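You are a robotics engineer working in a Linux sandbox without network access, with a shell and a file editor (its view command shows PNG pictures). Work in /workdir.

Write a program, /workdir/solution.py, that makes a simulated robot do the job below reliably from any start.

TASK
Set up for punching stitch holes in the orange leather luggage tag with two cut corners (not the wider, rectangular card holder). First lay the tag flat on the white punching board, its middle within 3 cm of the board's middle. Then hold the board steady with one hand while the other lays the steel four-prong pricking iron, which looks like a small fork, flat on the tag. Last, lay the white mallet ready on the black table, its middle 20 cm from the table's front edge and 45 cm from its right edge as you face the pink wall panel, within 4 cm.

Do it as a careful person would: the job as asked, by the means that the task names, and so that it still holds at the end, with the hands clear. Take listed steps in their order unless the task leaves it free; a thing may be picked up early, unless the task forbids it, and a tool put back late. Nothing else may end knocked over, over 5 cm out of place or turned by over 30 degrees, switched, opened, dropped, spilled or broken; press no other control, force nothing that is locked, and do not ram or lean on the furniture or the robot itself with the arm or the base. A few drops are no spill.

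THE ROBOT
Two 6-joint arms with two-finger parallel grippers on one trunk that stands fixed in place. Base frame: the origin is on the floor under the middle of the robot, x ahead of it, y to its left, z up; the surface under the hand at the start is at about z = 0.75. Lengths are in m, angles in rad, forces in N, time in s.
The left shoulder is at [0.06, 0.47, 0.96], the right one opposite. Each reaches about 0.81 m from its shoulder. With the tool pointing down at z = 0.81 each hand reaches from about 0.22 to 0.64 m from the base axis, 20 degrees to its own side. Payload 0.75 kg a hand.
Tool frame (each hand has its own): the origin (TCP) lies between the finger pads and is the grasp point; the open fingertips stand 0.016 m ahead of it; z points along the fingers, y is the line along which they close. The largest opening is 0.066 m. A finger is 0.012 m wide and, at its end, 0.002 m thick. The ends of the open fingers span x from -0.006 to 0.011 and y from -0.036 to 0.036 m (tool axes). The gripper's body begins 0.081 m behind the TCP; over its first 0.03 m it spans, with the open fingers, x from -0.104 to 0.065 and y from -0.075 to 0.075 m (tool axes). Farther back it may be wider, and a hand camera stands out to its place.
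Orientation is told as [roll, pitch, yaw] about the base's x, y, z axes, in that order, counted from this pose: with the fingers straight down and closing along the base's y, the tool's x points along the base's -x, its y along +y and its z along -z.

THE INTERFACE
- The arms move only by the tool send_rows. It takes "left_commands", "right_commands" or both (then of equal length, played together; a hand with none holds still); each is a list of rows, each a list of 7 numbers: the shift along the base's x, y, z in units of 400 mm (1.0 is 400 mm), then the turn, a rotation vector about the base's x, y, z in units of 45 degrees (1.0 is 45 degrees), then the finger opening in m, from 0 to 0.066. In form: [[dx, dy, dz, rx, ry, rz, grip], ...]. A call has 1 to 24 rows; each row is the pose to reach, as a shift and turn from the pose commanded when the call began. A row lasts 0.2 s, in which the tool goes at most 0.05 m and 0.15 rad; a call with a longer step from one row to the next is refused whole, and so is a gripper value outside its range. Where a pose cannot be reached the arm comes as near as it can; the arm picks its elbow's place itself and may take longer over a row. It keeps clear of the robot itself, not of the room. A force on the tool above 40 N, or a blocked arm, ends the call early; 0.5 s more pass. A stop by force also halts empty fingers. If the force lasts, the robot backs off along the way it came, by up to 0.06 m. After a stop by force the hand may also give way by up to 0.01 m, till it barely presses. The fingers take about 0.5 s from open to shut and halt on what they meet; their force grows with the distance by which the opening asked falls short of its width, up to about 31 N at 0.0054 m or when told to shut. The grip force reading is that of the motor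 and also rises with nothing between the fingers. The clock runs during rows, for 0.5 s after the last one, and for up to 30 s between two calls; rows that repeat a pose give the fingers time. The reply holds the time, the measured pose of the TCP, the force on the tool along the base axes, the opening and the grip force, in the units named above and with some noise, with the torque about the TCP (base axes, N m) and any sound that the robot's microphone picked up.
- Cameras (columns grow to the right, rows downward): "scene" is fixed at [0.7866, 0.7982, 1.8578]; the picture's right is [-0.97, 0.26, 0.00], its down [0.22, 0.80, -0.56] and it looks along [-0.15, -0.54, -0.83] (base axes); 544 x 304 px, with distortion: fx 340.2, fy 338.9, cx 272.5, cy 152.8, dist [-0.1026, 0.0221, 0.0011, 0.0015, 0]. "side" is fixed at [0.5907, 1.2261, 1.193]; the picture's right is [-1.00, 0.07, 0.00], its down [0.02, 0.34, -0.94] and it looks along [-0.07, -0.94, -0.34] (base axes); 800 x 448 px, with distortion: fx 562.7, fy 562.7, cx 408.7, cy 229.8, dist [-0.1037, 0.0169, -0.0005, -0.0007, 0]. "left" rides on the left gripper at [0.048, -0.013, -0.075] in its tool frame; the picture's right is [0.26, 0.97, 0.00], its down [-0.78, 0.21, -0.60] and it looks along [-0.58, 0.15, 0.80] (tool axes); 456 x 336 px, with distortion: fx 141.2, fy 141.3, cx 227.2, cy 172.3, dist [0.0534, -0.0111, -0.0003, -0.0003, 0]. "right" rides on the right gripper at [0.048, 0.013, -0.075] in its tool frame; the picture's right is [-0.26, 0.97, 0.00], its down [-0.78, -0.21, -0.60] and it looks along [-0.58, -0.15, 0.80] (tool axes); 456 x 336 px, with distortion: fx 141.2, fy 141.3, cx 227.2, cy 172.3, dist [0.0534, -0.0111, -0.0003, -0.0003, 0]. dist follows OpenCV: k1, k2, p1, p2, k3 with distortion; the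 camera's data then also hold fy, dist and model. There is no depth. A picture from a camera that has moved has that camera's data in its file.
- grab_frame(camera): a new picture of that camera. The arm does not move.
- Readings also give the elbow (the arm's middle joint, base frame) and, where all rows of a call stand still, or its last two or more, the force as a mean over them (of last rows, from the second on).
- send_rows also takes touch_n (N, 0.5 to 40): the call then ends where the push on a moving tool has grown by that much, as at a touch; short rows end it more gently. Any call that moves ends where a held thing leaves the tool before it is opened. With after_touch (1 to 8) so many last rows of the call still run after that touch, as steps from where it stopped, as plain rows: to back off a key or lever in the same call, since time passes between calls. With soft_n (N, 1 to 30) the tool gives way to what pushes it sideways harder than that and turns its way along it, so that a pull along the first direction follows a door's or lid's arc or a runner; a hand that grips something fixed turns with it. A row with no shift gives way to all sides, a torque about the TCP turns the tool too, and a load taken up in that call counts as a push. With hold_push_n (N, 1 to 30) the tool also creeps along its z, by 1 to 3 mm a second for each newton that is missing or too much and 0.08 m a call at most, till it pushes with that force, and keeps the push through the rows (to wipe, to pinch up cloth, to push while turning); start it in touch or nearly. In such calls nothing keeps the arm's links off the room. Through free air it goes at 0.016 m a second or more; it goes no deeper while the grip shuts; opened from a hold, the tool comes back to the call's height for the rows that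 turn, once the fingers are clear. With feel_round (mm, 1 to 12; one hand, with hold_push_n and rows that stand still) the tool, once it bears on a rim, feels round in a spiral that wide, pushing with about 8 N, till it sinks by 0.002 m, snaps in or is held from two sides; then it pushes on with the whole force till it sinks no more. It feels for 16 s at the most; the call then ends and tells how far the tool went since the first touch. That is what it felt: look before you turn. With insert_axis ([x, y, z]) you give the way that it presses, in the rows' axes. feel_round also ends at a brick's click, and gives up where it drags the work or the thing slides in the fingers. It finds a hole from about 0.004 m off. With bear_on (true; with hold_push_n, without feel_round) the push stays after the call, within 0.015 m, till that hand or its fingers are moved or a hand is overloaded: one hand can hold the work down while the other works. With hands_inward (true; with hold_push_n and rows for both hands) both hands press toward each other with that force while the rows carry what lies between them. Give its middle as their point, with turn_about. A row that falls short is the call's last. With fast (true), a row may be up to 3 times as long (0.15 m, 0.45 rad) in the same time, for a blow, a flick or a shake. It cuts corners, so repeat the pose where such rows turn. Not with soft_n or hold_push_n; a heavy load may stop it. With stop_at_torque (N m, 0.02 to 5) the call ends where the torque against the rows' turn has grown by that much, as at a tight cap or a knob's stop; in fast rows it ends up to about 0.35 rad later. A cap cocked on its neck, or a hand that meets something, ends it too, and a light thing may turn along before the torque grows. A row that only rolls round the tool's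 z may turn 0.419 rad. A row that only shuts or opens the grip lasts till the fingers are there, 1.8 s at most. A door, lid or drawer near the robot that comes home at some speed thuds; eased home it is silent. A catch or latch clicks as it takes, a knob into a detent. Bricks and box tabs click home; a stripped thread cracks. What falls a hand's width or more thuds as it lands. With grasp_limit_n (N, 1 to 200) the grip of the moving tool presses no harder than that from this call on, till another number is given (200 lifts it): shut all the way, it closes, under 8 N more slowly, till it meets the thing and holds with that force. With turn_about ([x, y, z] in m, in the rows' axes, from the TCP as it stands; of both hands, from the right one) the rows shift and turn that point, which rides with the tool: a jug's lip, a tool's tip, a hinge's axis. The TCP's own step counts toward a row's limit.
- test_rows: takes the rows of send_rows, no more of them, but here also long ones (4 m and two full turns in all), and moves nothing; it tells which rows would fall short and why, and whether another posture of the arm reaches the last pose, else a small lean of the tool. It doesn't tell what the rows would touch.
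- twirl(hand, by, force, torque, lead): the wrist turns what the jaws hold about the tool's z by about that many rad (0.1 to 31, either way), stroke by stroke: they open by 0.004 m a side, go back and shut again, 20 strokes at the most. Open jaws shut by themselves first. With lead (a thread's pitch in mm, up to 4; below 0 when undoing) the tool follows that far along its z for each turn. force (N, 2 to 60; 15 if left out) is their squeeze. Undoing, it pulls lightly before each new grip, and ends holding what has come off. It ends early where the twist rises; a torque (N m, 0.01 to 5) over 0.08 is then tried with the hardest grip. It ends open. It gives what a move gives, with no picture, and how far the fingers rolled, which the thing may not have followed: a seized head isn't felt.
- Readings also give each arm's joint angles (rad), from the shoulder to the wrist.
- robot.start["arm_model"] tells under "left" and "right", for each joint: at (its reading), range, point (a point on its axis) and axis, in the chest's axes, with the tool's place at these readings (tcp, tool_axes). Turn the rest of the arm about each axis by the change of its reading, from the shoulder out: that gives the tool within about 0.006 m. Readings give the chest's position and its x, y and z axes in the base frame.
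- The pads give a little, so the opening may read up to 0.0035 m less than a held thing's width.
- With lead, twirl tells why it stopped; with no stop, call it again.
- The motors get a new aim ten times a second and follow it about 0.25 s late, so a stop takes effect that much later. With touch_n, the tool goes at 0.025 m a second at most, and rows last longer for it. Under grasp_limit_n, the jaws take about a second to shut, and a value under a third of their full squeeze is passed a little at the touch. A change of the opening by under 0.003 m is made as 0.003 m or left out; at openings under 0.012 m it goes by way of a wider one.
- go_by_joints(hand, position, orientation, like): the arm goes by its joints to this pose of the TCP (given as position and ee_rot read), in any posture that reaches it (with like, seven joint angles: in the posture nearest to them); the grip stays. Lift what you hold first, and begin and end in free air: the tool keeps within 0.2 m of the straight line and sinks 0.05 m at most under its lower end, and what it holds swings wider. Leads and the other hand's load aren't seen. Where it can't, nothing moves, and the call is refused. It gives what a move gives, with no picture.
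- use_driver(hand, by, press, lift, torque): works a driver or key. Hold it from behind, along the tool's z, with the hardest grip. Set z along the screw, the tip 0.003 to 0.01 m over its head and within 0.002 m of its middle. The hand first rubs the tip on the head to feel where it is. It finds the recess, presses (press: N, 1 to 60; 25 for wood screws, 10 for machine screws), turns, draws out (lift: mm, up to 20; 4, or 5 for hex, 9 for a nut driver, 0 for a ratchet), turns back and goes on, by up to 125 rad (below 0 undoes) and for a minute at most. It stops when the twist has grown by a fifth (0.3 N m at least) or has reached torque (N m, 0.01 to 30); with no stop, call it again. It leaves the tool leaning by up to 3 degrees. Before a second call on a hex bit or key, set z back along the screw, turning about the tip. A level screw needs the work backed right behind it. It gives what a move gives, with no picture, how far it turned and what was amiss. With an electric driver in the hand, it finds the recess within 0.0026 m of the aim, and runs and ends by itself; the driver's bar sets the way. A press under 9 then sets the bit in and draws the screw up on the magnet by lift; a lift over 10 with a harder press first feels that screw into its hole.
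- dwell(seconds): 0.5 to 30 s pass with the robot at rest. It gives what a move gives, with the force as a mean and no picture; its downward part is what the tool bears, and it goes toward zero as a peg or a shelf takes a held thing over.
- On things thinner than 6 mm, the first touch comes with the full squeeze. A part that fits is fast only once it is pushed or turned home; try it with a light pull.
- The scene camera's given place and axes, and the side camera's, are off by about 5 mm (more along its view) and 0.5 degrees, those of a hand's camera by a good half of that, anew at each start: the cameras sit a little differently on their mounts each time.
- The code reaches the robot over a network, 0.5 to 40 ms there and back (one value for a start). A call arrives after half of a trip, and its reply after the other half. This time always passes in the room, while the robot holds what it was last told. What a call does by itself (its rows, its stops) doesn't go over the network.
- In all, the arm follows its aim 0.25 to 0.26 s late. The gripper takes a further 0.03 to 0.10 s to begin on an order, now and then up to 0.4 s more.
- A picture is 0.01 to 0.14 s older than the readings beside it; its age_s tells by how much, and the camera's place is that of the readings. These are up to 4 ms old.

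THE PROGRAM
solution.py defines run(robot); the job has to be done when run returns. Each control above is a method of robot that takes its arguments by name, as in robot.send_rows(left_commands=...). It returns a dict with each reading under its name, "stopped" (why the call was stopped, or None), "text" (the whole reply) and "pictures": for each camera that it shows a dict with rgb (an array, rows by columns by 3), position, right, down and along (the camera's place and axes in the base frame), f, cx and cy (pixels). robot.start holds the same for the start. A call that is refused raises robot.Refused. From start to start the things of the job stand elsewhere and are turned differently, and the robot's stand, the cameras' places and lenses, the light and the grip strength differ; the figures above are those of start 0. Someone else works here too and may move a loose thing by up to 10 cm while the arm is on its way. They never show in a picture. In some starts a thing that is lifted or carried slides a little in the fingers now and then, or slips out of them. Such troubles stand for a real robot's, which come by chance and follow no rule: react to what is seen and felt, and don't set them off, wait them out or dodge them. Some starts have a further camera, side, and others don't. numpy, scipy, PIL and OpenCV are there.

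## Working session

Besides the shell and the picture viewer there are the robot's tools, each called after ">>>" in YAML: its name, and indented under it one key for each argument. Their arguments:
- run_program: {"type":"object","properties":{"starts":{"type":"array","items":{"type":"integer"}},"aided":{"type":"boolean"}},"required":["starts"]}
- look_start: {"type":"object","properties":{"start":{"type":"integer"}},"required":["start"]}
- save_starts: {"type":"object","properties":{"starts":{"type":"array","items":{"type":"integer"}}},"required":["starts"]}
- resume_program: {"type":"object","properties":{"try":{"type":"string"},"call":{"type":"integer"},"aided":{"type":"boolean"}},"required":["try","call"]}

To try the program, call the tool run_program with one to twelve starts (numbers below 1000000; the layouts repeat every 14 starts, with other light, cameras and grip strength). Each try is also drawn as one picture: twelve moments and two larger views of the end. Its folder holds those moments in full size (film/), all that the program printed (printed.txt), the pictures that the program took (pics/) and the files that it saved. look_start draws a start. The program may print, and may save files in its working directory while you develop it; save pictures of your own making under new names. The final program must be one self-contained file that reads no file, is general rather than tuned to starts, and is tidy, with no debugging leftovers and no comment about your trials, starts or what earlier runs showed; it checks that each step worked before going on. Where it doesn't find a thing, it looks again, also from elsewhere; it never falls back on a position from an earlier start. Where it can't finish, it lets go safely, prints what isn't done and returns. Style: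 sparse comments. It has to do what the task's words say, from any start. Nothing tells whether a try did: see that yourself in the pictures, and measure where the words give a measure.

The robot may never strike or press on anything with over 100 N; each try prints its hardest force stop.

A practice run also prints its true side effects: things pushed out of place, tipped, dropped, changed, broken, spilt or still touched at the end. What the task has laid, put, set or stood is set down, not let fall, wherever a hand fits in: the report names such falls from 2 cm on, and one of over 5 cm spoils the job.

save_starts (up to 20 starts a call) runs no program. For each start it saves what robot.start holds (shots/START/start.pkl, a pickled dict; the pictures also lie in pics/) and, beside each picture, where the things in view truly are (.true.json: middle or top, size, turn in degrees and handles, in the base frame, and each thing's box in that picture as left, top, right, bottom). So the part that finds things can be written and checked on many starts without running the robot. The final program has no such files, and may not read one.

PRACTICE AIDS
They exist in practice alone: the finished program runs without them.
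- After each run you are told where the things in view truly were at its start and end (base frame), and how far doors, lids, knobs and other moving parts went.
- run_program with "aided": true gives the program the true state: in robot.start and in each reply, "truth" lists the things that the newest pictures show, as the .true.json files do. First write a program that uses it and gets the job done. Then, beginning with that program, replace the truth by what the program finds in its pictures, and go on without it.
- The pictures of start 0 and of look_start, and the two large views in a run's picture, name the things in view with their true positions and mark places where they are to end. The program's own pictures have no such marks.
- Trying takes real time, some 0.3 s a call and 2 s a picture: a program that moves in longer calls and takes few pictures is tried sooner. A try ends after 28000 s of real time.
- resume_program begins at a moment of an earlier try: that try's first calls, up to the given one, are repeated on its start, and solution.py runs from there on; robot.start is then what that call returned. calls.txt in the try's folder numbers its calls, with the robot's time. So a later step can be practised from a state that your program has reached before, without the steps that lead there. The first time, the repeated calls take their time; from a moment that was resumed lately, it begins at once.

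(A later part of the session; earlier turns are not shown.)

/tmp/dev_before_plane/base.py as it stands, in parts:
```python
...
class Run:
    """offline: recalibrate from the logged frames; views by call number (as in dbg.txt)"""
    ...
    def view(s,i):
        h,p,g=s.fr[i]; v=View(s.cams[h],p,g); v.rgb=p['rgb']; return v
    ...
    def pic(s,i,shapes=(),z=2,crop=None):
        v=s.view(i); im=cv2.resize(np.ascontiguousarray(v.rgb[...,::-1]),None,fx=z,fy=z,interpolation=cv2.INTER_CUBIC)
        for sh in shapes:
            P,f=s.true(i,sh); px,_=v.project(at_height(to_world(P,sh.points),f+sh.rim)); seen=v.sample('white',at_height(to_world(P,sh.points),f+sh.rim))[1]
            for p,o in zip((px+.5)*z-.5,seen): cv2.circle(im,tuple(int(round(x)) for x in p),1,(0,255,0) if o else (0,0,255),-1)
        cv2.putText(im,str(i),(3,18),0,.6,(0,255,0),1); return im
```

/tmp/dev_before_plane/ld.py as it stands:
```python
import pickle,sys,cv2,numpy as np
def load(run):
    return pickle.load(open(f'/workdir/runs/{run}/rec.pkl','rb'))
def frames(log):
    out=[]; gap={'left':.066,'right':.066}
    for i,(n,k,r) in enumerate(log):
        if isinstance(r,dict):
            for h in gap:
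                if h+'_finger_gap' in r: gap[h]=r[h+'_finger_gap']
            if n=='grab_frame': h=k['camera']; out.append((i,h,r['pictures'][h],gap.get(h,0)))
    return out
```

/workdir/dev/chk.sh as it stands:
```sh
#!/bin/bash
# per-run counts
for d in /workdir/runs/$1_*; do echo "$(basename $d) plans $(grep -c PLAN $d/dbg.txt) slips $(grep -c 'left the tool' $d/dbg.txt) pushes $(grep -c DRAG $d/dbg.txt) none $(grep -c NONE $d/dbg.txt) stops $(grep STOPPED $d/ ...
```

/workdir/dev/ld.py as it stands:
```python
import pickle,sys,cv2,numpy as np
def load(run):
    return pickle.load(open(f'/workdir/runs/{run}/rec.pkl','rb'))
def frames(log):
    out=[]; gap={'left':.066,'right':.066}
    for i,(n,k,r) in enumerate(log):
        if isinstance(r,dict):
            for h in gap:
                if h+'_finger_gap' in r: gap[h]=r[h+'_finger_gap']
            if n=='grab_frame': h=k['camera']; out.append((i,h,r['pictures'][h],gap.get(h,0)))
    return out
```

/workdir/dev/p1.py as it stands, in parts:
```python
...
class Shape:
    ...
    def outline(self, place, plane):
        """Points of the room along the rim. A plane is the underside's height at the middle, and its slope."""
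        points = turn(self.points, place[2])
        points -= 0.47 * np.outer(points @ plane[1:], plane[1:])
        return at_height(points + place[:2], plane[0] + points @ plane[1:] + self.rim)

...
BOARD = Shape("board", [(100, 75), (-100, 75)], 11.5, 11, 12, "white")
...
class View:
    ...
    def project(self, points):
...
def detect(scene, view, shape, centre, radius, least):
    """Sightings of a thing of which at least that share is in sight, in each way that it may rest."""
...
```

>>> run_program:
  starts: [100,101,106,111,107,112]
  aided: true

```text
start 100: the program ran to its end; ended at 259 s after 169 calls; force stops 0; side effects: none; picture: runs/020_start100/film.png
truly, at the start (base frame, m): leather luggage tag middle [0.386, -0.234, 0.751], turned 0.0 degrees; punching board top [0.453, -0.025, 0.761], turned 92.0 degrees; punching board middle [0.453, -0.025, 0.756], turned -178.0 degrees; four-prong pricking iron middle [0.367, 0.098, 0.752], turned -19.0 degrees; mallet middle [0.372, 0.253, 0.757], turned 170.0 degrees; black work table top [0.66, -0.042, 0.75], turned -90.0 degrees; pencil middle [0.724, -0.138, 0.754], turned -176.0 degrees; clear ruler middle [0.7, 0.162, 0.752], turned 151.0 degrees; leather card holder middle [0.706, 0.067, 0.751], turned -69.0 degrees; metal bowl middle [0.72, -0.418, 0.771], turned -90.0 degrees
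truly, at the end (base frame, m): leather luggage tag middle [0.459, -0.025, 0.763], turned -73.0 degrees; punching board top [0.456, -0.022, 0.761], turned 92.0 degrees; punching board middle [0.456, -0.022, 0.756], turned -178.0 degrees; four-prong pricking iron middle [0.45, -0.027, 0.767], turned -74.0 degrees; mallet middle [0.422, -0.206, 0.757], turned 75.0 degrees; black work table top [0.66, -0.042, 0.75], turned -90.0 degrees; double-sided tape roll middle [0.641, 0.406, 0.758], turned -90.0 degrees; lining cloth middle [0.702, 0.294, 0.756], its own corners [[0.54, 0.476, 0.75], [0.511, 0.32, 0.75], [0.772, 0.112, 0.751], [0.868, 0.315, 0.756]], 100% lying open; metal bowl middle [0.72, -0.418, 0.771], turned -90.0 degrees
The tag, the pricking iron and the mallet are laid out.

start 101: the program ran to its end; ended at 432 s after 285 calls; force stops 0; side effects: none; picture: runs/020_start101/film.png
truly, at the start (base frame, m): leather luggage tag middle [0.291, -0.188, 0.751], turned 0.0 degrees; punching board top [0.312, 0.074, 0.761], turned -100.0 degrees; punching board middle [0.312, 0.074, 0.756], turned -10.0 degrees; four-prong pricking iron middle [0.306, 0.254, 0.752], turned -45.0 degrees; mallet middle [0.36, 0.458, 0.757], turned 40.0 degrees; black work table top [0.61, 0.058, 0.75], turned -90.0 degrees; clear ruler middle [0.65, 0.262, 0.752], turned 151.0 degrees; leather card holder middle [0.656, 0.167, 0.751], turned -69.0 degrees; lining cloth middle [0.652, 0.394, 0.756], its own corners [[0.49, 0.576, 0.75], [0.461, 0.42, 0.75], [0.722, 0.212, 0.751], [0.818, 0.415, 0.756]], 100% lying open; pencil middle [0.674, -0.038, 0.754], turned -176.0 degrees; double-sided tape roll middle [0.591, 0.506, 0.758], turned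 -90.0 degrees
truly, at the end (base frame, m): leather luggage tag middle [0.313, 0.079, 0.763], turned -24.0 degrees; punching board top [0.32, 0.079, 0.761], turned -99.0 degrees; punching board middle [0.32, 0.079, 0.756], turned -9.0 degrees; four-prong pricking iron middle [0.313, 0.075, 0.767], turned -24.0 degrees; mallet middle [0.373, -0.105, 0.757], turned 149.0 degrees; black work table top [0.61, 0.058, 0.75], turned -90.0 degrees; double-sided tape roll middle [0.591, 0.506, 0.758], turned -90.0 degrees; lining cloth middle [0.652, 0.394, 0.756], its own corners [[0.49, 0.576, 0.75], [0.461, 0.42, 0.75], [0.722, 0.212, 0.751], [0.818, 0.415, 0.756]], 100% lying open; clear ruler middle [0.65, 0.262, 0.752], turned 151.0 degrees; metal bowl middle [0.67, -0.318, 0.771], turned -90.0 degrees
The tag, the pricking iron and the mallet are laid out.

start 106: the program ran to its end; ended at 269 s after 170 calls; force stops 0; side effects: none; picture: runs/020_start106/film.png
truly, at the start (base frame, m): leather luggage tag middle [0.273, -0.149, 0.751], turned 0.0 degrees; punching board top [0.389, 0.015, 0.761], turned 80.0 degrees; punching board middle [0.389, 0.015, 0.756], turned 170.0 degrees; four-prong pricking iron middle [0.468, 0.187, 0.752], turned 67.0 degrees; mallet middle [0.31, 0.241, 0.757], turned -140.0 degrees; black work table top [0.66, 0.008, 0.75], turned -90.0 degrees; pencil middle [0.724, -0.088, 0.754], turned -176.0 degrees; metal bowl middle [0.72, -0.368, 0.771], turned -90.0 degrees
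truly, at the end (base frame, m): leather luggage tag middle [0.389, 0.016, 0.763], turned -84.0 degrees; punching board top [0.391, 0.017, 0.761], turned 81.0 degrees; punching board middle [0.391, 0.017, 0.756], turned 171.0 degrees; four-prong pricking iron middle [0.386, 0.014, 0.767], turned 95.0 degrees; mallet middle [0.426, -0.16, 0.757], turned -150.0 degrees; black work table top [0.66, 0.008, 0.75], turned -90.0 degrees; double-sided tape roll middle [0.641, 0.456, 0.758], turned -90.0 degrees; lining cloth middle [0.702, 0.344, 0.756], its own corners [[0.54, 0.526, 0.75], [0.511, 0.37, 0.75], [0.772, 0.162, 0.751], [0.868, 0.365, 0.756]], 100% lying open; metal bowl middle [0.72, -0.368, 0.771], turned -90.0 degrees
The tag, the pricking iron and the mallet are laid out.

start 111: the program ran to its end; ended at 255 s after 163 calls; force stops 1, the hardest at 40 N; side effects: none; picture: runs/020_start111/film.png
truly, at the start (base frame, m): leather luggage tag middle [0.339, -0.217, 0.751], turned 0.0 degrees; punching board top [0.276, 0.036, 0.761], turned -172.0 degrees; punching board middle [0.276, 0.036, 0.756], turned -82.0 degrees; four-prong pricking iron middle [0.24, 0.323, 0.752], turned 85.0 degrees; mallet middle [0.37, 0.235, 0.757], turned 97.0 degrees; black work table top [0.56, 0.008, 0.75], turned -90.0 degrees; leather card holder middle [0.606, 0.117, 0.751], turned -69.0 degrees; clear ruler middle [0.6, 0.212, 0.752], turned 151.0 degrees; tape backing scrap middle [0.588, -0.101, 0.75], its own corners [[0.571, -0.099, 0.75], [0.573, -0.108, 0.75], [0.602, -0.103, 0.75], [0.6, -0.096, 0.75]], 100% lying open; pencil middle [0.624, -0.088, 0.754], turned -176.0 degrees; lining cloth middle [0.602, 0.344, 0.756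], its own corners [[0.44, 0.526, 0.75], [0.411, 0.37, 0.75], [0.672, 0.162, 0.751], [0.768, 0.365, 0.756]], 100% lying open; thread reel middle [0.685, -0.143, 0.765], turned -115.0 degrees; metal bowl middle [0.62, -0.368, 0.771], turned -90.0 degrees; knotted trimming middle [0.681, -0.106, 0.752], turned -90.0 degrees; double-sided tape roll middle [0.541, 0.456, 0.758], turned -90.0 degrees; smudged leather panel middle [0.761, -0.135, 0.751], its own corners [[0.721, -0.093, 0.751], [0.738, -0.193, 0.751], [0.796, -0.175, 0.751], [0.787, -0.078, 0.751]], 100% lying open
truly, at the end (base frame, m): leather luggage tag middle [0.275, 0.038, 0.763], turned 83.0 degrees; punching board top [0.277, 0.038, 0.761], turned -172.0 degrees; punching board middle [0.277, 0.038, 0.756], turned -82.0 degrees; four-prong pricking iron middle [0.274, 0.035, 0.767], turned 82.0 degrees; mallet middle [0.311, -0.148, 0.757], turned -61.0 degrees; black work table top [0.56, 0.008, 0.75], turned -90.0 degrees; double-sided tape roll middle [0.541, 0.456, 0.758], turned -90.0 degrees; lining cloth middle [0.602, 0.344, 0.756], its own corners [[0.44, 0.526, 0.75], [0.411, 0.37, 0.75], [0.672, 0.162, 0.751], [0.768, 0.365, 0.756]], 100% lying open; metal bowl middle [0.62, -0.368, 0.771], turned -90.0 degrees; clear ruler middle [0.6, 0.212, 0.752], turned 151.0 degrees
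The tag, the pricking iron and the mallet are laid out.

start 107: the program ran to its end; ended at 230 s after 135 calls; force stops 0; side effects: none; picture: runs/020_start107/film.png
truly, at the start (base frame, m): leather luggage tag middle [0.308, -0.137, 0.751], turned 0.0 degrees; punching board top [0.358, 0.079, 0.761], turned 82.0 degrees; punching board middle [0.358, 0.079, 0.756], turned 172.0 degrees; four-prong pricking iron middle [0.248, 0.212, 0.752], turned -154.0 degrees; mallet middle [0.494, 0.343, 0.757], turned 24.0 degrees; black work table top [0.61, 0.058, 0.75], turned -90.0 degrees; clear ruler middle [0.65, 0.262, 0.752], turned 151.0 degrees; lining cloth middle [0.652, 0.394, 0.756], its own corners [[0.49, 0.576, 0.75], [0.461, 0.42, 0.75], [0.722, 0.212, 0.751], [0.818, 0.415, 0.756]], 100% lying open; leather card holder middle [0.656, 0.167, 0.751], turned -69.0 degrees; double-sided tape roll middle [0.591, 0.506, 0.758], turned -90.0 degrees; pencil middle [0.674, -0.038, 0.754], turned -176.0 degrees
truly, at the end (base frame, m): leather luggage tag middle [0.355, 0.08, 0.763], turned -97.0 degrees; punching board top [0.36, 0.082, 0.761], turned 83.0 degrees; punching board middle [0.36, 0.082, 0.756], turned 173.0 degrees; four-prong pricking iron middle [0.352, 0.077, 0.767], turned -99.0 degrees; mallet middle [0.367, -0.106, 0.757], turned -45.0 degrees; black work table top [0.61, 0.058, 0.75], turned -90.0 degrees; double-sided tape roll middle [0.591, 0.506, 0.758], turned -90.0 degrees; lining cloth middle [0.652, 0.394, 0.756], its own corners [[0.49, 0.576, 0.75], [0.461, 0.42, 0.75], [0.722, 0.212, 0.751], [0.818, 0.415, 0.756]], 100% lying open; clear ruler middle [0.65, 0.26, 0.752], turned 151.0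 degrees; metal bowl middle [0.67, -0.318, 0.771], turned -90.0 degrees
The tag, the pricking iron and the mallet are laid out.

start 112: the program ran to its end; ended at 289 s after 190 calls; force stops 0; side effects: none; picture: runs/020_start112/film.png
truly, at the start (base frame, m): leather luggage tag middle [0.329, -0.167, 0.751], turned 0.0 degrees; punching board top [0.416, 0.014, 0.761], turned 96.0 degrees; punching board middle [0.416, 0.014, 0.756], turned -174.0 degrees; four-prong pricking iron middle [0.373, 0.188, 0.752], turned -24.0 degrees; mallet middle [0.59, 0.178, 0.757], turned 31.0 degrees; black work table top [0.71, 0.008, 0.75], turned -90.0 degrees; clear ruler middle [0.75, 0.212, 0.752], turned 151.0 degrees; pencil middle [0.774, -0.088, 0.754], turned -176.0 degrees; leather card holder middle [0.756, 0.117, 0.751], turned -69.0 degrees; metal bowl middle [0.77, -0.368, 0.771], turned -90.0 degrees
truly, at the end (base frame, m): leather luggage tag middle [0.417, 0.015, 0.763], turned -24.0 degrees; punching board top [0.419, 0.015, 0.761], turned 96.0 degrees; punching board middle [0.419, 0.015, 0.756], turned -174.0 degrees; four-prong pricking iron middle [0.412, 0.016, 0.767], turned 156.0 degrees; mallet middle [0.474, -0.156, 0.757], turned -74.0 degrees; black work table top [0.71, 0.008, 0.75], turned -90.0 degrees; double-sided tape roll middle [0.691, 0.456, 0.758], turned -90.0 degrees
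The tag, the pricking iron and the mallet are laid out.
```

```bash
cd /workdir && dev/chk.sh 020; n=$(grep -n STOPPED runs/020_start111/dbg.txt | grep -v 'left the tool' | head -1 | cut -d: -f1); sed -n "$((n-32)),$((n+22))p" runs/020_start111/dbg.txt | cut -c1-190
```

```text
020_start100 plans 5 slips 1 pushes 0 none 0 stops 0 pinches 5 lifts 5 
020_start101 plans 9 slips 0 pushes 0 none 1 stops 0 pinches 8 lifts 7 
020_start106 plans 4 slips 0 pushes 0 none 0 stops 0 pinches 4 lifts 4 
020_start107 plans 4 slips 0 pushes 0 none 1 stops 0 pinches 3 lifts 3 
020_start111 plans 4 slips 0 pushes 1 none 1 stops 1 pinches 3 lifts 3 
020_start112 plans 6 slips 1 pushes 0 none 1 stops 0 pinches 5 lifts 5 
 66 121.4   press [-1.634 -0.157  1.334] 1.8344 [-0.1  0.6  8. ]
 67 122.1   press [-1.453  0.345  1.228] 3.7280 [ 4.1  9.  10.7]
 68 122.8   eased [-1.453  0.345  1.228] [1.1 3.2 6.3]
 68 122.8 put 0.0490 True
 72 128.2 TRUE leather lu [ 0.274  0.037  0.763 82.     0.   ]
 72 128.2 spot tag right [0.273 0.034 1.443] z 11.5 sl 0.00 score 0.74 sup 1.00 vis 1.00 grain 1.1
 74 131.0 spot board right [0.274 0.035 1.706] z 0.0 sl 0.00 score 0.89 sup 1.00 vis 0.57 grain 1.6
 74 131.0 spot tag right [0.272 0.036 1.444] z 11.5 sl 0.00 score 0.73 sup 1.00 vis 1.00 grain 1.2
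 74 131.0 direct pricking iron inf
 74 131.0 drag? inf 0.3527
 78 138.2 spot pricking iron left [0.24  0.321 1.481] z 0.0 sl 0.00 score 0.87 sup 1.00 vis 0.90 grain 1.2
 80 139.8 spot pricking iron left [0.239 0.311 1.482] z 0.0 sl 0.00 score 0.64 sup 0.73 vis 0.86 grain 0.9
 83 142.9   before touch left [-2.165 -0.52   9.736  8.637  3.111  5.911]
 84 144.4   press [-1.531 -0.836  1.274] 1.7742 [-5.5  6.  14. ]
 85 145.1   press [-1.43  -0.939  1.075] 3.5755 [-7.   8.5 24.2]
 86 145.8   eased [-1.33  -0.94   1.076] [-5.   4.2 14.2]
 86 145.8 DRAG pricking iron left [0.241 0.322 0.769 0.    0.233 0.   ] [ 0.028 -0.011  0.     0.     0.     0.   ] 0.0000 0.0011
 87 147.1 pressed [-1.331 -1.028  1.171] [-4.7  4.2 10.2]
 89 151.2 dragged [ 4.491 -5.514  1.356] [-12.4   5.9  10.8]
 92 154.4 TRUE four-prong [ 0.275  0.307  0.752 85.     0.   ]
 92 154.4 spot pricking iron left [0.274 0.304 1.49 ] z 0.0 sl 0.00 score 0.85 sup 1.00 vis 1.00 grain 1.2
 93 154.4 has_moved board None None
 93 154.4 direct pricking iron 0.1374
 93 154.4 PLAN pricking iron left [0. 0. 0.] [0.272 0.036 1.444 0.764 0.   ] True
 97 160.6 spot pricking iron left [0.276 0.305 1.491] z 0.0 sl 0.00 score 0.85 sup 0.98 vis 1.00 grain 1.1
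 97 160.6 has_moved mallet None None
 99 162.3 spot pricking iron left [0.277 0.305 1.493] z 0.0 sl 0.00 score 0.84 sup 0.96 vis 1.00 grain 0.9
 99 162.3 has_moved mallet None None
101 164.4   before touch left [-0.265  0.665  9.423  1.328 -1.458 -2.912]
102 165.9   press [-0.06   0.833  0.035] 0.5351 [-0.3 -0.5 14.9]
103 166.6   press [ 0.226  0.82  -0.064] 2.4360 [-4.9  5.7 24.6]
104 167.3   eased [ 0.226  0.82  -0.064] [-3.9  1.5 19.1]
105 168.4 STOPPED left stopped in row 1 (left hand): the force on the tool passed its limit at 40 N (the readings are from after the stop); the commanded pose is now the measured one
105 168.4 pinch pricking iron -0.0001 0.0084
105 168.4 hold 1.9439 [ 0.344 -0.044  0.776  0.     0.7    5.236]
107 171.9 TRUE four-prong [ 0.278  0.306  0.752 85.     0.   ]
109 171.9 has_moved board right [ 0.002  0.    -0.002]
109 171.9 has_moved tag right [ 0.001  0.001 -0.002]
111 174.6   before touch right [-0.224  0.941 10.383 -2.061  2.997  0.319]
112 176.1   press [ 0.298  1.159 -0.166] 0.3340 [-6.  -5.5  7.1]
113 176.8   press [ 0.389  1.469 -0.264] 2.2360 [-9.7 -9.   8.2]
114 177.5   eased [ 0.591  1.57  -0.267] [-8.7 -6.7  7.1]
114 177.5 hold -0.0003 [ 0.344 -0.042  0.775  0.003  0.702 -1.046] [-8.7 -6.7  7.1]
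115 179.0 bear [ 0.345 -0.041  0.776  0.013  0.713 -1.041] [-10.6 -11.4  13.8] None
116 180.7    other [0. 0. 0.] [-6.8 -7.1 12.3]
116 180.7 lifted 0.0053 [  0.812  -0.161   3.896 -12.822   8.875   2.24 ]
117 184.4    other [0. 0. 0.] [-5.5 -6.8 10.6]
117 184.4 carried 0.0053 [  4.451  -0.57    4.685 -23.142   9.495   3.837]
118 184.4 TRUE four-prong [ 0.278  0.036  0.787 82.     1.   ]
121 184.4 has_moved tag side [0.001 0.003 0.021]
122 185.4    other [0.001 0.001 0.   ] [-5.4 -5.8 11.5]
122 185.4   before touch left [ 0.875  0.475  9.343 -4.943 -6.455 -1.241]
123 186.9    other [ 0.001  0.001 -0.   ] [-6.4 -5.9 11.9]
123 186.9   press [ 0.325 -0.238  0.535] 1.0347 [-6.7 11.8  4.6]
124 187.6    other [ 0.001  0.001 -0.   ] [-5.8 -6.1 11.8]
```

```bash
cd /workdir && grep -E "PLAN|STOPPED|ALARM|NONE|DRAG| pinch | put |TRUE" runs/020_start101/dbg.txt | cut -c1-170; echo; grep -E "PLAN|STOPPED|ALARM|NONE|DRAG| pinch | put |TRUE mallet" runs/020_start107/dbg.txt | cut -c1-170
```

```text
  3   5.5 TRUE leather lu [ 0.291 -0.188  0.751  0.     0.   ]
  3   5.5 TRUE punching b [  0.312   0.074   0.756 -10.      0.   ]
  3   5.5 TRUE four-prong [  0.306   0.254   0.752 -45.      0.   ]
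  3   5.5 TRUE mallet [ 0.36   0.458  0.757 40.     2.   ]
 38  63.5 PLAN tag right [ 0.   0.  -0.3] [0.312 0.072 6.896 0.761 0.15 ] True
 44  96.8 TRUE leather lu [ 0.286 -0.241  0.751  0.     0.   ]
 44  96.8 spot tag NONE
 48 103.3 TRUE leather lu [ 0.283 -0.275  0.751  0.     0.   ]
 48 103.3 PLAN tag right [0.   0.   0.45] [0.312 0.072 5.063 0.761 0.225] True
 60 119.9 pinch tag -0.0020 0.0490
 69 130.7 put 0.0490 True
 73 136.3 TRUE leather lu [  0.309   0.073   0.763 -71.      0.   ]
 75 138.4 PLAN pricking iron left [0. 0. 0.] [ 0.31   0.071 -1.425  0.764  0.327] True
 88 158.8 pinch pricking iron -0.0010 0.0053
 90 162.6 TRUE four-prong [  0.305   0.252   0.752 -45.      0.   ]
102 175.4 TRUE leather lu [  0.31    0.075   0.763 -70.      0.   ]
102 175.4 TRUE punching b [  0.313   0.076   0.756 -10.      0.   ]
102 175.4 TRUE four-prong [  0.315   0.071   0.79  -82.      1.   ]
109 179.6 put 0.0053 True
116 191.9 TRUE four-prong [  0.308   0.068   0.767 -82.      0.   ]
118 197.4 PLAN pricking iron left [0. 0. 0.] [0.437 0.185 5.585 0.75  0.   ] False
130 219.4 pinch pricking iron 0.0004 0.0053
139 229.7 put 0.0053 True
143 235.3 TRUE leather lu [  0.313   0.075   0.763 -70.      0.   ]
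143 235.3 TRUE four-prong [  0.44    0.182   0.752 -40.      0.   ]
143 235.3 PLAN tag left [0. 0. 0.] [0.285 0.055 4.553 0.761 0.   ] True
156 250.9 pinch tag 0.0001 0.0490
157 250.9 TRUE punching b [ 0.315  0.077  0.756 -9.     0.   ]
158 250.9 ALARM board
163 259.1 PLAN tag left [0. 0. 0.] [0.314 0.076 5.86  0.761 0.02 ] True
174 273.6 pinch tag 0.0001 0.0490
175 273.6 TRUE leather lu [  0.312   0.073   0.764 -70.      0.   ]
175 273.6 TRUE punching b [ 0.318  0.077  0.756 -9.     0.   ]
182 282.1 put 0.0490 True
186 287.3 TRUE leather lu [  0.311   0.077   0.763 -24.      0.   ]
188 290.9 PLAN pricking iron left [ 0.   0.  -0.3] [ 0.311  0.078 -0.418  0.764  0.   ] True
200 306.4 pinch pricking iron 0.0002 0.0053
213 323.1 TRUE leather lu [  0.312   0.079   0.763 -24.      0.   ]
213 323.1 TRUE punching b [ 0.32   0.079  0.756 -9.     0.   ]
213 323.1 TRUE four-prong [  0.314   0.077   0.796 -24.      2.   ]
221 328.6 put 0.0053 True
228 341.4 TRUE four-prong [  0.313   0.075   0.767 -24.      0.   ]
230 345.4 PLAN mallet left [-0.027  3.142 -0.3  ] [ 0.287 -0.04   2.793  0.75   0.001] False
243 366.6 pinch mallet -0.0005 0.0087
251 380.1 put 0.0087 True
255 385.5 TRUE mallet [  0.272  -0.036   0.757 159.      2.   ]
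255 385.5 PLAN mallet right [-0.027  0.     0.   ] [ 0.375 -0.107  2.618  0.75   0.   ] True
268 405.3 pinch mallet -0.0016 0.0095
276 415.3 put 0.0095 True
280 420.9 TRUE mallet [  0.373  -0.105   0.757 149.      2.   ]

  3   4.9 TRUE mallet [ 0.494  0.343  0.757 24.     2.   ]
 39  62.6 PLAN tag right [ 0.    0.   -0.45] [0.353 0.079 6.931 0.761 0.15 ] True
 45  94.0 spot tag NONE
 49 101.7 PLAN tag right [ 0.     3.142 -0.45 ] [0.353 0.079 4.574 0.761 0.3  ] True
 59 117.3 pinch tag 0.0018 0.0491
 64 125.5 put 0.0491 True
 70 135.1 PLAN pricking iron left [0.    3.142 0.3  ] [ 0.349  0.078 -1.713  0.764  0.   ] True
 83 151.9 pinch pricking iron -0.0006 0.0055
 98 169.8 put 0.0055 True
108 188.9 PLAN mallet left [-0.027  0.    -0.45 ] [ 0.368 -0.106  5.498  0.75   0.   ] True
121 205.1 pinch mallet 0.0005 0.0098
128 217.2 put 0.0098 True
132 222.2 TRUE mallet [  0.367  -0.106   0.757 -45.      2.   ]
```

```bash
cd /workdir && awk '$1>=109 && $1<=163' runs/020_start101/dbg.txt | grep -E "spot|has_moved|PLAN|ALARM" | cut -c1-170; cat dev/state.py; cat dev/base.py; ls runs/020_start101/pics | grep png | tr '\n' ' '
```

```text
116 191.9 spot pricking iron left [0.308 0.069 4.858] z 14.3 sl 0.00 score 0.71 sup 0.90 vis 1.00 grain 1.1
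118 197.4 spot board left [0.285 0.055 1.412] z 0.0 sl 0.00 score 0.61 sup 0.71 vis 0.60 grain 1.6
118 197.4 spot tag left [0.309 0.074 5.067] z 11.5 sl 0.00 score 0.68 sup 0.96 vis 1.00 grain 1.2
118 197.4 spot pricking iron left [0.308 0.067 4.856] z 14.3 sl 0.00 score 0.71 sup 0.92 vis 1.00 grain 1.2
118 197.4 PLAN pricking iron left [0. 0. 0.] [0.437 0.185 5.585 0.75  0.   ] False
122 210.8 spot pricking iron left [0.308 0.069 4.857] z 14.3 sl 0.00 score 0.75 sup 0.94 vis 1.00 grain 1.1
124 212.6 spot pricking iron left [0.309 0.068 4.857] z 14.3 sl 0.00 score 0.72 sup 0.90 vis 1.00 grain 0.9
143 235.3 spot pricking iron left [0.438 0.185 5.588] z 0.0 sl 0.00 score 0.79 sup 0.98 vis 1.00 grain 1.1
143 235.3 PLAN tag left [0. 0. 0.] [0.285 0.055 4.553 0.761 0.   ] True
148 243.2 spot tag left [0.313 0.075 5.07 ] z 11.5 sl 0.00 score 0.74 sup 1.00 vis 1.00 grain 1.1
150 244.7 spot tag left [0.313 0.076 5.069] z 11.5 sl 0.00 score 0.74 sup 1.00 vis 1.00 grain 0.9
158 250.9 has_moved board side [0.031 0.019 1.563]
158 250.9 ALARM board
163 259.1 spot board left [0.314 0.076 2.981] z 0.0 sl 0.00 score 0.87 sup 1.00 vis 0.88 grain 1.6
163 259.1 PLAN tag left [0. 0. 0.] [0.314 0.076 5.86  0.761 0.02 ] True


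import pickle as _p, base64 as _b
_S=_p.loads(_b.b64decode('gASVPBUAAAAAAAAofZQojAdzdG9wcGVklE6MBHRpbWWURwAAAAAAAAAAjA1sZWZ0X3Bvc2l0aW9ulF2UKEc/1Yk3S8an8Ec/vH4oJAt4A0c/8LeANG3F1mWMC2xlZnRfZWVfcm90lF2UKEc/hocrAgxJukc/fKwIMSbpeUcAAAAAAAAAAGWMEmxlZnRfY29udGFjdF9mb3JjZZRdlChHAAAAAAAAAABHv9MzMzMzMzNHP/5mZmZmZmZljAtsZWZ0X3RvcnF1ZZRdlChHP6mZmZmZmZpHv564UeuFHrhHP564UeuFHrhljA9sZWZ0X2Zpbmdlcl9nYXCURz+w5WBBiTdMjBFsZWZ0X2Zpbmdlcl9mb3JjZZRHAAAAAAAAAACMEWxlZnRfam9pbnQgYW5nbGVzlF2UKEc/7UeuFHrhSEc/1cKPXCj1w0cAAAAAAAAAAEc/8otDlYEGJUcAAAAAAAAAAEc/+n752yLQ5Uc/7TdLxqfvnmWMCmxlZnRfZWxib3eUXZQoRz/D08NhE0BPRz/WIznA6+36Rz/zkP+XJHRUZYwOcmlnaHRfcG9zaXRpb26UXZQoRz/bFBIFvAGjR7/TtkWhysCDRz/wVGCqZML4ZYwMcmlnaHRfZWVfcm90lF2UKEe/dHrhR64Ue0c/gm6XjU/fO0c/UGJN0vGp/GWME3JpZ2h0X2NvbnRhY3RfZm9yY2WUXZQoRz/JmZmZmZmaRz/JmZmZmZmaRz/JmZmZmZmaZYwMcmlnaHRfdG9ycXVllF2UKEc/hHrhR64Ue0e/hHrhR64Ue0cAAAAAAAAAAGWMEHJpZ2h0X2Zpbmdlcl9nYXCURz+w5WBBiTdMjBJyaWdodF9maW5nZXJfZm9yY2WURwAAAAAAAAAAjBJyaWdodF9qb2ludCBhbmdsZXOUXZQoRz/a0OVgQYk3Rz/CDEm6XjU/RwAAAAAAAAAARz/4ZmZmZmZmRwAAAAAAAAAARz/3ysCDEm6YRz/asCDEm6XjZYwLcmlnaHRfZWxib3eUXZQoRz/Dbi6xxDLKR7/bdl/YraufRz/z++dsi0OWZYwOY2hlc3QgcG9zaXRpb26UXZQoRwAAAAAAAAAAR4AAAAAAAAAARz/uuSOinHeaZYwKY2hlc3QgYXhlc5RdlChdlChHP/AAAAAAAABHAAAAAAAAAABHAAAAAAAAAABlXZQoRwAAAAAAAAAARz/wAAAAAAAARwAAAAAAAAAAZV2UKEcAAAAAAAAAAEcAAAAAAAAAAEc/8AAAAAAAAGVljAlhcm1fbW9kZWyUfZQojARsZWZ0lH2UKIwCYXSUXZQoRz/tQSBbwBo3Rz/VvKlpGnXNRwAAAAAAAAAARz/yi4z7/GVBRz8mSEDhcZ+ARz/6fWtlqagFRz/tO3lS0jTsZYwFcmFuZ2WUXZQoXZQoR8AIb0SRKYiQR0AIb0SRKYiQZV2UKEe//QrQPZqVQkc/84w0waisXGVdlChHAAAAAAAAAABHAAAAAAAAAABlXZQoRz+h37k4m1IAR0AI2oBJZntfZV2UKEfACG9EkSmIkEdACG9EkSmIkGVdlChHv/1SVGCqZMNHQAGXxvvSc9ZlXZQoR8AIb0SRKYiQR0AIb0SRKYiQZWWMBXBvaW50lF2UKF2UKEc/rrhR64UeuEc/3hR64UeuFEe/qJN0vGp++mVdlChHP664UeuFHrhHP94UeuFHrhRHAAAAAAAAAABlXZQoRz+uuFHrhR64Rz/eFHrhR64URwAAAAAAAAAAZV2UKEc/w+De0ojOcEc/1itq59Vmz0c/0NT987ZFomVdlChHP9G8AaNuLrJHP8gdfb9If8xHP9HA6+36Q/5lXZQoRz/VoCdSVGCqRz+8AaNuLrHERz/SNuLrHEMtZV2UKEc/1ZML4N7SiUc/vEMspXp4bEc/xwb2lEZzgmVljARheGlzlF2UKF2UKEcAAAAAAAAAAEcAAAAAAAAAAEe/8AAAAAAAAGVdlChHP+lY4hllK9RHP+OIZZSvTw5HAAAAAAAAAABlXZQoRwAAAAAAAAAARwAAAAAAAAAARwAAAAAAAAAAZV2UKEc/6VjiGWUr1Ec/44hllK9PDkcAAAAAAAAAAGVdlChHv+N8G9pRGc5HP+lHrhR64UhHv7Jul41P3ztlXZQoRz/pWOIZZSvURz/jiGWUr08OR78qNuLrHEMtZV2UKEc/gGJN0vGp/Ee/hK9PDYRNAUc/7/8uSOinHmVljAZzbGlkZXOUXZQoiYmJiYmJiWWMA3RjcJRdlChHP9WHk92X9itHP7yEtdzGPxRHP7W8AaNuLrJljAl0b29sX2F4ZXOUXZQoXZQo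R7/wAAAAAAAAR78qNuLrHEMtRz99fb9If8uSZV2UKEe/Gjbi6xxDLUc/8AAAAAAAAEc/hK9PDYRNAWVdlChHv319v0h/y5JHP4SvTw2ETQFHv+//Lkjopx5lZXWMBXJpZ2h0lH2UKGgqXZQoRz/a2mYSg5BDRz/CB19v0h/zRwAAAAAAAAAARz/4ZI6Kcd5qR7828AaNuLrHRz/3zER8MNMHRz/auvECNjslZWgsXZQoXZQoR8AIb0SRKYiQR0AIb0SRKYiQZV2UKEe//QrQPZqVQkc/84w0waisXGVdlChHAAAAAAAAAABHAAAAAAAAAABlXZQoRz+h37k4m1IAR0AI2oBJZntfZV2UKEfACG9EkSmIkEdACG9EkSmIkGVdlChHv/1SVGCqZMNHQAGXxvvSc9ZlXZQoR8AIb0SRKYiQR0AIb0SRKYiQZWVoNV2UKF2UKEc/rrhR64UeuEe/3hR64UeuFEe/qKCQLeANG2VdlChHP664UeuFHrhHv94UeuFHrhRHAAAAAAAAAABlXZQoRz+uuFHrhR64R7/eFHrhR64URwAAAAAAAAAAZV2UKEc/w36Q/5ckdEe/23F1jiGWU0c/0noPkJa7mWVdlChHP9Vh5Pdl/YtHv9ZAt4A0bcZHP9FEZzgdfb9lXZQoRz/bNNahYeT3R7/TqSowVTJhRz/QqMFUyYXwZV2UKEc/2yLQ5WBBiUe/07FbVz6rNkc/w+qzZ6D5CWVlaD5dlChdlChHAAAAAAAAAABHAAAAAAAAAABHP/AAAAAAAABlXZQoR7/aEtdzGPxQRz/tOcDr7fpERwAAAAAAAAAAZV2UKEcAAAAAAAAAAEcAAAAAAAAAAEcAAAAAAAAAAGVdlChHv9oS13MY/FBHP+05wOvt+kRHAAAAAAAAAABlXZQoRz/tGCqZML4ORz/Z9Vmz0HyFR7+4MSbpeNT+ZV2UKEe/2hLXcxj8UEc/7TjvNNahYke/Ojbi6xxDLWVdlChHv4TjvNNahYhHv3R64UeuFHtHv+//Lkjopx5lZWhHXZQoiYmJiYmJiWVoSV2UKEc/2xQSBbwBo0e/07fpD/lyR0c/rwb2lEZzgmVoS12UKF2UKEe/8AAAAAAAAEe/U6kqMFUyYUc/g0BOpKjBVWVdlChHv1OpKjBVMmFHP/AAAAAAAABHv3R64UeuFHtlXZQoR7+DQE6kqMFVR790euFHrhR7R7/v/y5I6KceZWV1dYwIcGljdHVyZXOUfZQojAVzY2VuZZR9lCiMCHBvc2l0aW9ulIwWbnVtcHkuX2NvcmUubXVsdGlhcnJheZSMDF9yZWNvbnN0cnVjdJSTlIwFbnVtcHmUjAduZGFycmF5lJOUSwCFlEMBYpSHlFKUKEsBSwOFlGh5jAVkdHlwZZSTlIwCZjiUiYiHlFKUKEsDjAE8lE5OTkr/////Sv////9LAHSUYolDGNV46SYxCNQ/I0p7gy9M8D8pyxDHurj5P5R0lGKMBXJpZ2h0lGh4aHtLAIWUaH2HlFKUKEsBSwOFlGiFiUMYqaROQBNh779KDAIrhxbJvwAAAAAAAAAAlHSUYowEZG93bpRoeGh7SwCFlGh9h5RSlChLAUsDhZRohYlDGKyL22gAb8G/AiuHFtnO5T8Xt9EA3gLnv5R0lGKMBWFsb25nlGh4aHtLAIWUaH2HlFKUKEsBSwOFlGiFiUMYt9EA3gIJwj9xGw3gLZDmvz0K16NwPea/lHSUYowBZpRHQHL7MzMzMzOMAmN4lEdAcQgAAAAAAIwCY3mUR0BjGZmZmZmajAJmeZRHQHLpmZmZmZqMBGRpc3SUaHhoe0sAhZRofYeUUpQoSwFLBYWUaIWJQyhO0ZFc/kO6v/5l9+RhoZY/L26jAbwFUj/6fmq8dJNYPwAAAAAAAAAAlHSUYowFbW9kZWyUjAZyYWRpYWyUjAVhZ2Vfc5RHP52yLQ5WBBl1aFB9lCiMCHBvc2l0aW9ulGh4aHtLAIWUaH2HlFKUKEsBSwOFlGiFiUMYmSoYldQJ2D/yQc9m1efSv9jw9EpZhvE/lHSUYowFcmlnaHSUaHhoe0sAhZRofYeUUpQoSwFLA4WUaIWJQxj129eBc0bQP23F/rJ78u4/E2HD0ytleb+UdJRijARkb3dulGh4aHtLAIWUaH2HlFKUKEsBSwOFlGiFiUMYZMxdS8gH6T+5/If029fJv5VliGNd3OI/lHSUYowFYWxvbmeUaHhoe0sAhZRofYeUUpQoSwFLA4WUaIWJQxik374OnDPiP8bctYR80MO/XwfOGVHa6b+UdJRiaJ9HQGGmZmZmZmaMAmN4lEdAbGZmZmZmZowCY3mUR0BliZmZmZmajAJmeZRHQGGpmZmZmZqMBGRpc3SUaHhoe0sAhZRofYeU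UpQoSwFLBYWUaIWJQygQejarPlerP0GC4seYu4a/YTJVMCqpM79hMlUwKqkzvwAAAAAAAAAAlHSUYowFbW9kZWyUjAZyYWRpYWyUjAVhZ2Vfc5RHP5eNT987ZFp1aCh9lCiMCHBvc2l0aW9ulGh4aHtLAIWUaH2HlFKUKEsBSwOFlGiFiUMYTKYKRiV10j8ofoy5awm5P2PuWkI+6PE/lHSUYowFcmlnaHSUaHhoe0sAhZRofYeUUpQoSwFLA4WUaIWJQxhZhjjWxW3Qvz9XW7G/7O4/RiV1ApoIiz+UdJRijARkb3dulGh4aHtLAIWUaH2HlFKUKEsBSwOFlGiFiUMYYOXQItv56D/f4AuTqYLJP/YoXI/C9eI/lHSUYowFYWxvbmeUaHhoe0sAhZRofYeUUpQoSwFLA4WUaIWJQxg9CtejcD3iP0Rpb/CFycQ/S1mGONbF6b+UdJRiaJ9HQGGmZmZmZmaMAmN4lEdAbGZmZmZmZowCY3mUR0BliZmZmZmajAJmeZRHQGGpmZmZmZqMBGRpc3SUaHhoe0sAhZRofYeUUpQoSwFLBYWUaIWJQygQejarPlerP0GC4seYu4a/YTJVMCqpM79hMlUwKqkzvwAAAAAAAAAAlHSUYowFbW9kZWyUjAZyYWRpYWyUjAVhZ2Vfc5RHP6DlYEGJN0x1jARzaWRllH2UKIwIcG9zaXRpb26UaHhoe0sAhZRofYeUUpQoSwFLA4WUaIWJQxj/If32deDqP6OSOgFNhPM/KxiV1Alo8j+UdJRijAVyaWdodJRoeGh7SwCFlGh9h5RSlChLAUsDhZRohYlDGJVliGNd3O6/IbByaJHt0D8AAAAAAAAAAJR0lGKMBGRvd26UaHhoe0sAhZRofYeUUpQoSwFLA4WUaIWJQxjjpZvEILCyP+wvuycPC9E/b/CFyVTB7r+UdJRijAVhbG9uZ5RoeGh7SwCFlGh9h5RSlChLAUsDhZRohYlDGPXb14FzRtC/YTJVMCqp7b8IPZtVn6vRv5R0lGJon0dAgZWZmZmZmowCY3iUR0B5izMzMzMzjAJjeZRHQGy5mZmZmZqMAmZ5lEdAgZWZmZmZmowEZGlzdJRoeGh7SwCFlGh9h5RSlChLAUsFhZRohYlDKAdfmEwVjLq/WKg1zTtOkT/8qfHSTWJAv8e6uI0G8Ea/AAAAAAAAAACUdJRijAVtb2RlbJSMBnJhZGlhbJSMBWFnZV9zlEc/qBBiTdLxqnV1dX2UKGhzaHhoe0sAhZRofYeUUpQoSwFLDYWUaIKMAmY4lImIh5RSlChLA2iGTk5OSv////9K/////0sAdJRiiUNoAAAAAAAAAAAAAAAAAAAAAAAAAAAAAAAAAAAAAAAAAAAAAAAAAAAAAAAAAAAAAAAAAAAAAAAAAAAAAAAAAAAAAAAAAAAAAAAAAAAAAAAAAAAAAAAAAAAAAAAAAAAAAAAAAAAAAAAAAACUdJRiSwCGlGoBAQAAaHhoe0sAhZRofYeUUpQoSwFLDYWUajMBAACJQ2gAAAAAAAAAAAAAAAAAAAAAAAAAAAAAAAAAAAAAAAAAAAAAAAAAAAAAAAAAAAAAAAAAAAAAAAAAAAAAAAAAAAAAAAAAAAAAAAAAAAAAAAAAAAAAAAAAAAAAAAAAAAAAAAAAAAAAAAAAAJR0lGJLAIaUjARsZWZ0lGh4aHtLAIWUaH2HlFKUKEsBSw2FlGozAQAAiUNoA+veCr1SXD81fL45Q7hwvxFeJjY0u3k/XHB49VJsgT8z/ERDh42hP8TYNNowMYA/1Lvy6veaXL+T3r6U5BpSP9/k01pUDSi/7K7YNDQOUb8cFEodzj9ovzGdMGHNgvC+exZJektM0L+UdJRiSwaGlIwFcmlnaHSUaHhoe0sAhZRofYeUUpQoSwFLDYWUajMBAACJQ2hmGLFRgUmSv74dzk6tbGS/51xgzYmJcT9eEXiaQpmwPxph0ogigJQ/RcweyeSJkj9ejHP5fgVnP96at98A30i/0UEJQALbUr864it+kx8KPyCAk0eYHFg/kLJnhgnINz8sokp0yrC8v5R0lGJLBoaUdX2UKIwFYm9hcmSUaHhoe0sAhZRofYeUUpQoSwFLA4WUajMBAACJQxinFOdmWSnfP5lW3XAcPZ8/5JbbK0b/tz+UdJRijAN0YWeUaHhoe0sAhZRofYeUUpQoSwFLA4WUajMBAACJQxgbL90kBoHdP3npJjEIrKy/8tJNYhDYGkCUdJRijAZtYWxsZXSUaHhoe0sAhZRofYeUUpQoSwFLA4WUajMBAACJQximm8QgsHLYP6RwPQrXo9A/F9nO91Pj1T+UdJRijA1wcmlja2luZyBpcm9ulGh4aHtLAIWUaH2HlFKUKEsBSwOFlGozAQAA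iUMYObTIdr6f0j8IrBxaZDuvPxfZzvdT4xNAlHSUYnVoeGh7SwCFlGh9h5RSlChLAUsDhZRqMwEAAIlDGDm0yHa+n+Y//Knx0k1ikD8AAAAAAAAAAJR0lGJ0lC4='))
_init=Job.__init__
def _restore(self,robot):
    robot.start=_S[0]; _init(self,robot); r=robot.dwell(seconds=.5)
    for a in self.arms: a.take(r); a.opening=OPEN
    for c in self.fixed+[a.camera for a in self.arms]: c.error[:],c.fits=_S[1][c.name]
    for sh in (BOARD,TAG,IRON,MALLET): self.place[sh]=_S[2][sh.name].copy(); self.plane[sh]=self.rest(sh,self.place[sh])
    self.table=_S[3]
Job.__init__=_restore
Job.survey=lambda self:None
import sys; sys.path.insert(0,'/workdir/dev')
VERB=[0]
def dbg(*a):
    if VERB[0]: print('   .',*[x.round(3) if hasattr(x,'round') else x for x in a])
def dbg_force(a,r): pass
exec(''.join(open(f'/workdir/dev/p{i}.py').read() for i in (1,2,3)))
import pickle,mont,time,json,glob
from ld import *
np.set_printoptions(suppress=True,linewidth=170)
NM={BOARD:'punching board',TAG:'leather luggage tag',IRON:'four-prong pricking iron',MALLET:'mallet'}
def truth(s):
    T={}
    for f in glob.glob(f'/workdir/shots/{s%14}/pics/*.true.json'):
        for t in json.load(open(f))['things']:
            T[t['name']+('' if 'centre' in t else '_top')]=t
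    return T
def tplace(T,sh): t=T[NM[sh]]; return np.r_[t['centre'][:2],np.radians(t['yaw'])]
def err(shape,place,T):
    t=tplace(T,shape); return np.r_[(place[:2]-t[:2])*1e3,np.degrees(wrap(place[2]-t[2],shape.period))].round(1)
class Fake:
    def __init__(s,st): s.start=st
def mkarms(st):
    arms=[Arm(Fake(st),h) for h in('left','right')]; arms[0].other,arms[1].other=arms[1],arms[0]; return arms
def mkcams(st):
    c={h:Camera(h,p) for h,p in st['pictures'].items() if h in('scene','side')}
    c.update({a.name:a.camera for a in mkarms(st)}); return c
exec(open('/workdir/dev/p4.py').read())
def dbg_spot(*a): pass
class Run:
    """offline: recalibrate from the logged frames; views by call number (as in dbg.txt)"""
    def __init__(s,run):
        s.st,s.log=load(run); s.job=J=Job(Fake(s.st)); s.cams={c.name:c for c in J.fixed+[a.camera for a in J.arms]}
        s.fr={i+1:(h,p,g) for i,h,p,g in frames(s.log)}; s.T={}; cur=dict(truth(int(run.split('start')[1])))
        for i,(n,k,r) in enumerate(s.log):
            if isinstance(r,dict) and r.get('truth'):
                T=r['truth']; cur=dict(cur); cur.update({t['name']:t for t in (T['things'] if isinstance(T,dict) else T) if 'centre' in t})
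            s.T[i+1]=cur
        sg=[]; board=None; n=0
        for i in s.fr:
            v=s.view(i)
            if v.camera.chain:
                n+=1
                if n>14: break
                if n in(7,14): continue
            if board is None: J.spot(BOARD,[v],J.MIDDLE,.35); board=J.place.get(BOARD)
            if board is None: continue
            x=J.sight(BOARD,[v])
            if x:
                sg.append(x)
                if v.camera.chain: v.camera.fits+=1; adjust(sg,board)
    def view(s,i):
        h,p,g=s.fr[i]; v=View(s.cams[h],p,g); v.rgb=p['rgb']; return v
    def true(s,i,sh): return tplace(s.T[i],sh),s.T[i][NM[sh]]['foot_top_z'][0]
    def pic(s,i,shapes=(),z=2,crop=None):
        v=s.view(i); im=cv2.resize(np.ascontiguousarray(v.rgb[...,::-1]),None,fx=z,fy=z,interpolation=cv2.INTER_CUBIC)
        for sh in shapes:
            P,f=s.true(i,sh); px,_=v.project(at_height(to_world(P,sh.points),f+sh.rim)); seen=v.sample('white',at_height(to_world(P,sh.points),f+sh.rim))[1]
            for p,o in zip((px+.5)*z-.5,seen): cv2.circle(im,tuple(int(round(x)) for x in p),1,(0,255,0) if o else (0,0,255),-1)
        cv2.putText(im,str(i),(3,18),0,.6,(0,255,0),1); return im
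000_left.png 000_right.png 000_scene.png 000_side.png 004_scene.png 005_side.png 008_left.png 010_left.png 013_left.png 017_left.png 019_left.png 022_left.png 024_left.png 027_right.png 029_right.png 032_right.png 034_right.png 037_right.png 039_right.png 043_right.png 046_left.png 047_scene.png 048_side.png 053_right.png 056_right.png 061_right.png 065_right.png 067_right.png 076_scene.png 077_side.png 090_right.png 092_right.png 097_left.png 099_left.png 109_right.png 110_scene.png 111_side.png 122_left.png 123_right.png 124_scene.png 125_side.png 137_left.png 140_left.png 145_left.png 147_left.png 168_left.png 173_left.png 175_left.png 183_scene.png 184_side.png 189_left.png 192_left.png 195_left.png 202_scene.png 213_left.png 216_left.png 220_left.png 222_left.png 231_right.png 232_scene.png 242_left.png 243_right.png 244_scene.png 258_left.png 260_left.png 265_left.png 268_left.png 287_left.png 291_right.png 293_right.png 313_right.png 317_left.png 318_scene.png 
```

```bash
cd /workdir && cat > dev/t8.py <<'E'
exec(open('/workdir/dev/base.py').read())
R=Run('020_start101')
im=R.pic(118,[BOARD],z=2)
v=R.view(118)
px,_=v.project(BOARD.outline(np.array([.285,.055,1.412]),np.array([.75,0,0])))
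for p in (px+.5)*2-.5: cv2.circle(im,tuple(int(round(x)) for x in p),2,(255,0,255),-1)
cv2.imwrite('/tmp/m.png',im)
J=R.job; J.place[BOARD]=np.array([.312,.073,2.97])
for least in (.6,.45,.3):
  for s in detect(J,v,BOARD,J.place[BOARD][:2],.13,least): print(least,s.place.round(3),round(s.score,2),round(s.support,2),round(s.visible,2))
E
python3 dev/t8.py
```

```text
0.6 [0.285 0.055 1.412] 0.61 0.71 0.6
0.45 [0.313 0.076 2.983] 0.87 1.0 0.59
0.45 [0.285 0.055 1.412] 0.61 0.71 0.6
0.3 [0.313 0.076 2.983] 0.87 1.0 0.59
0.3 [0.285 0.055 1.412] 0.61 0.71 0.6
```

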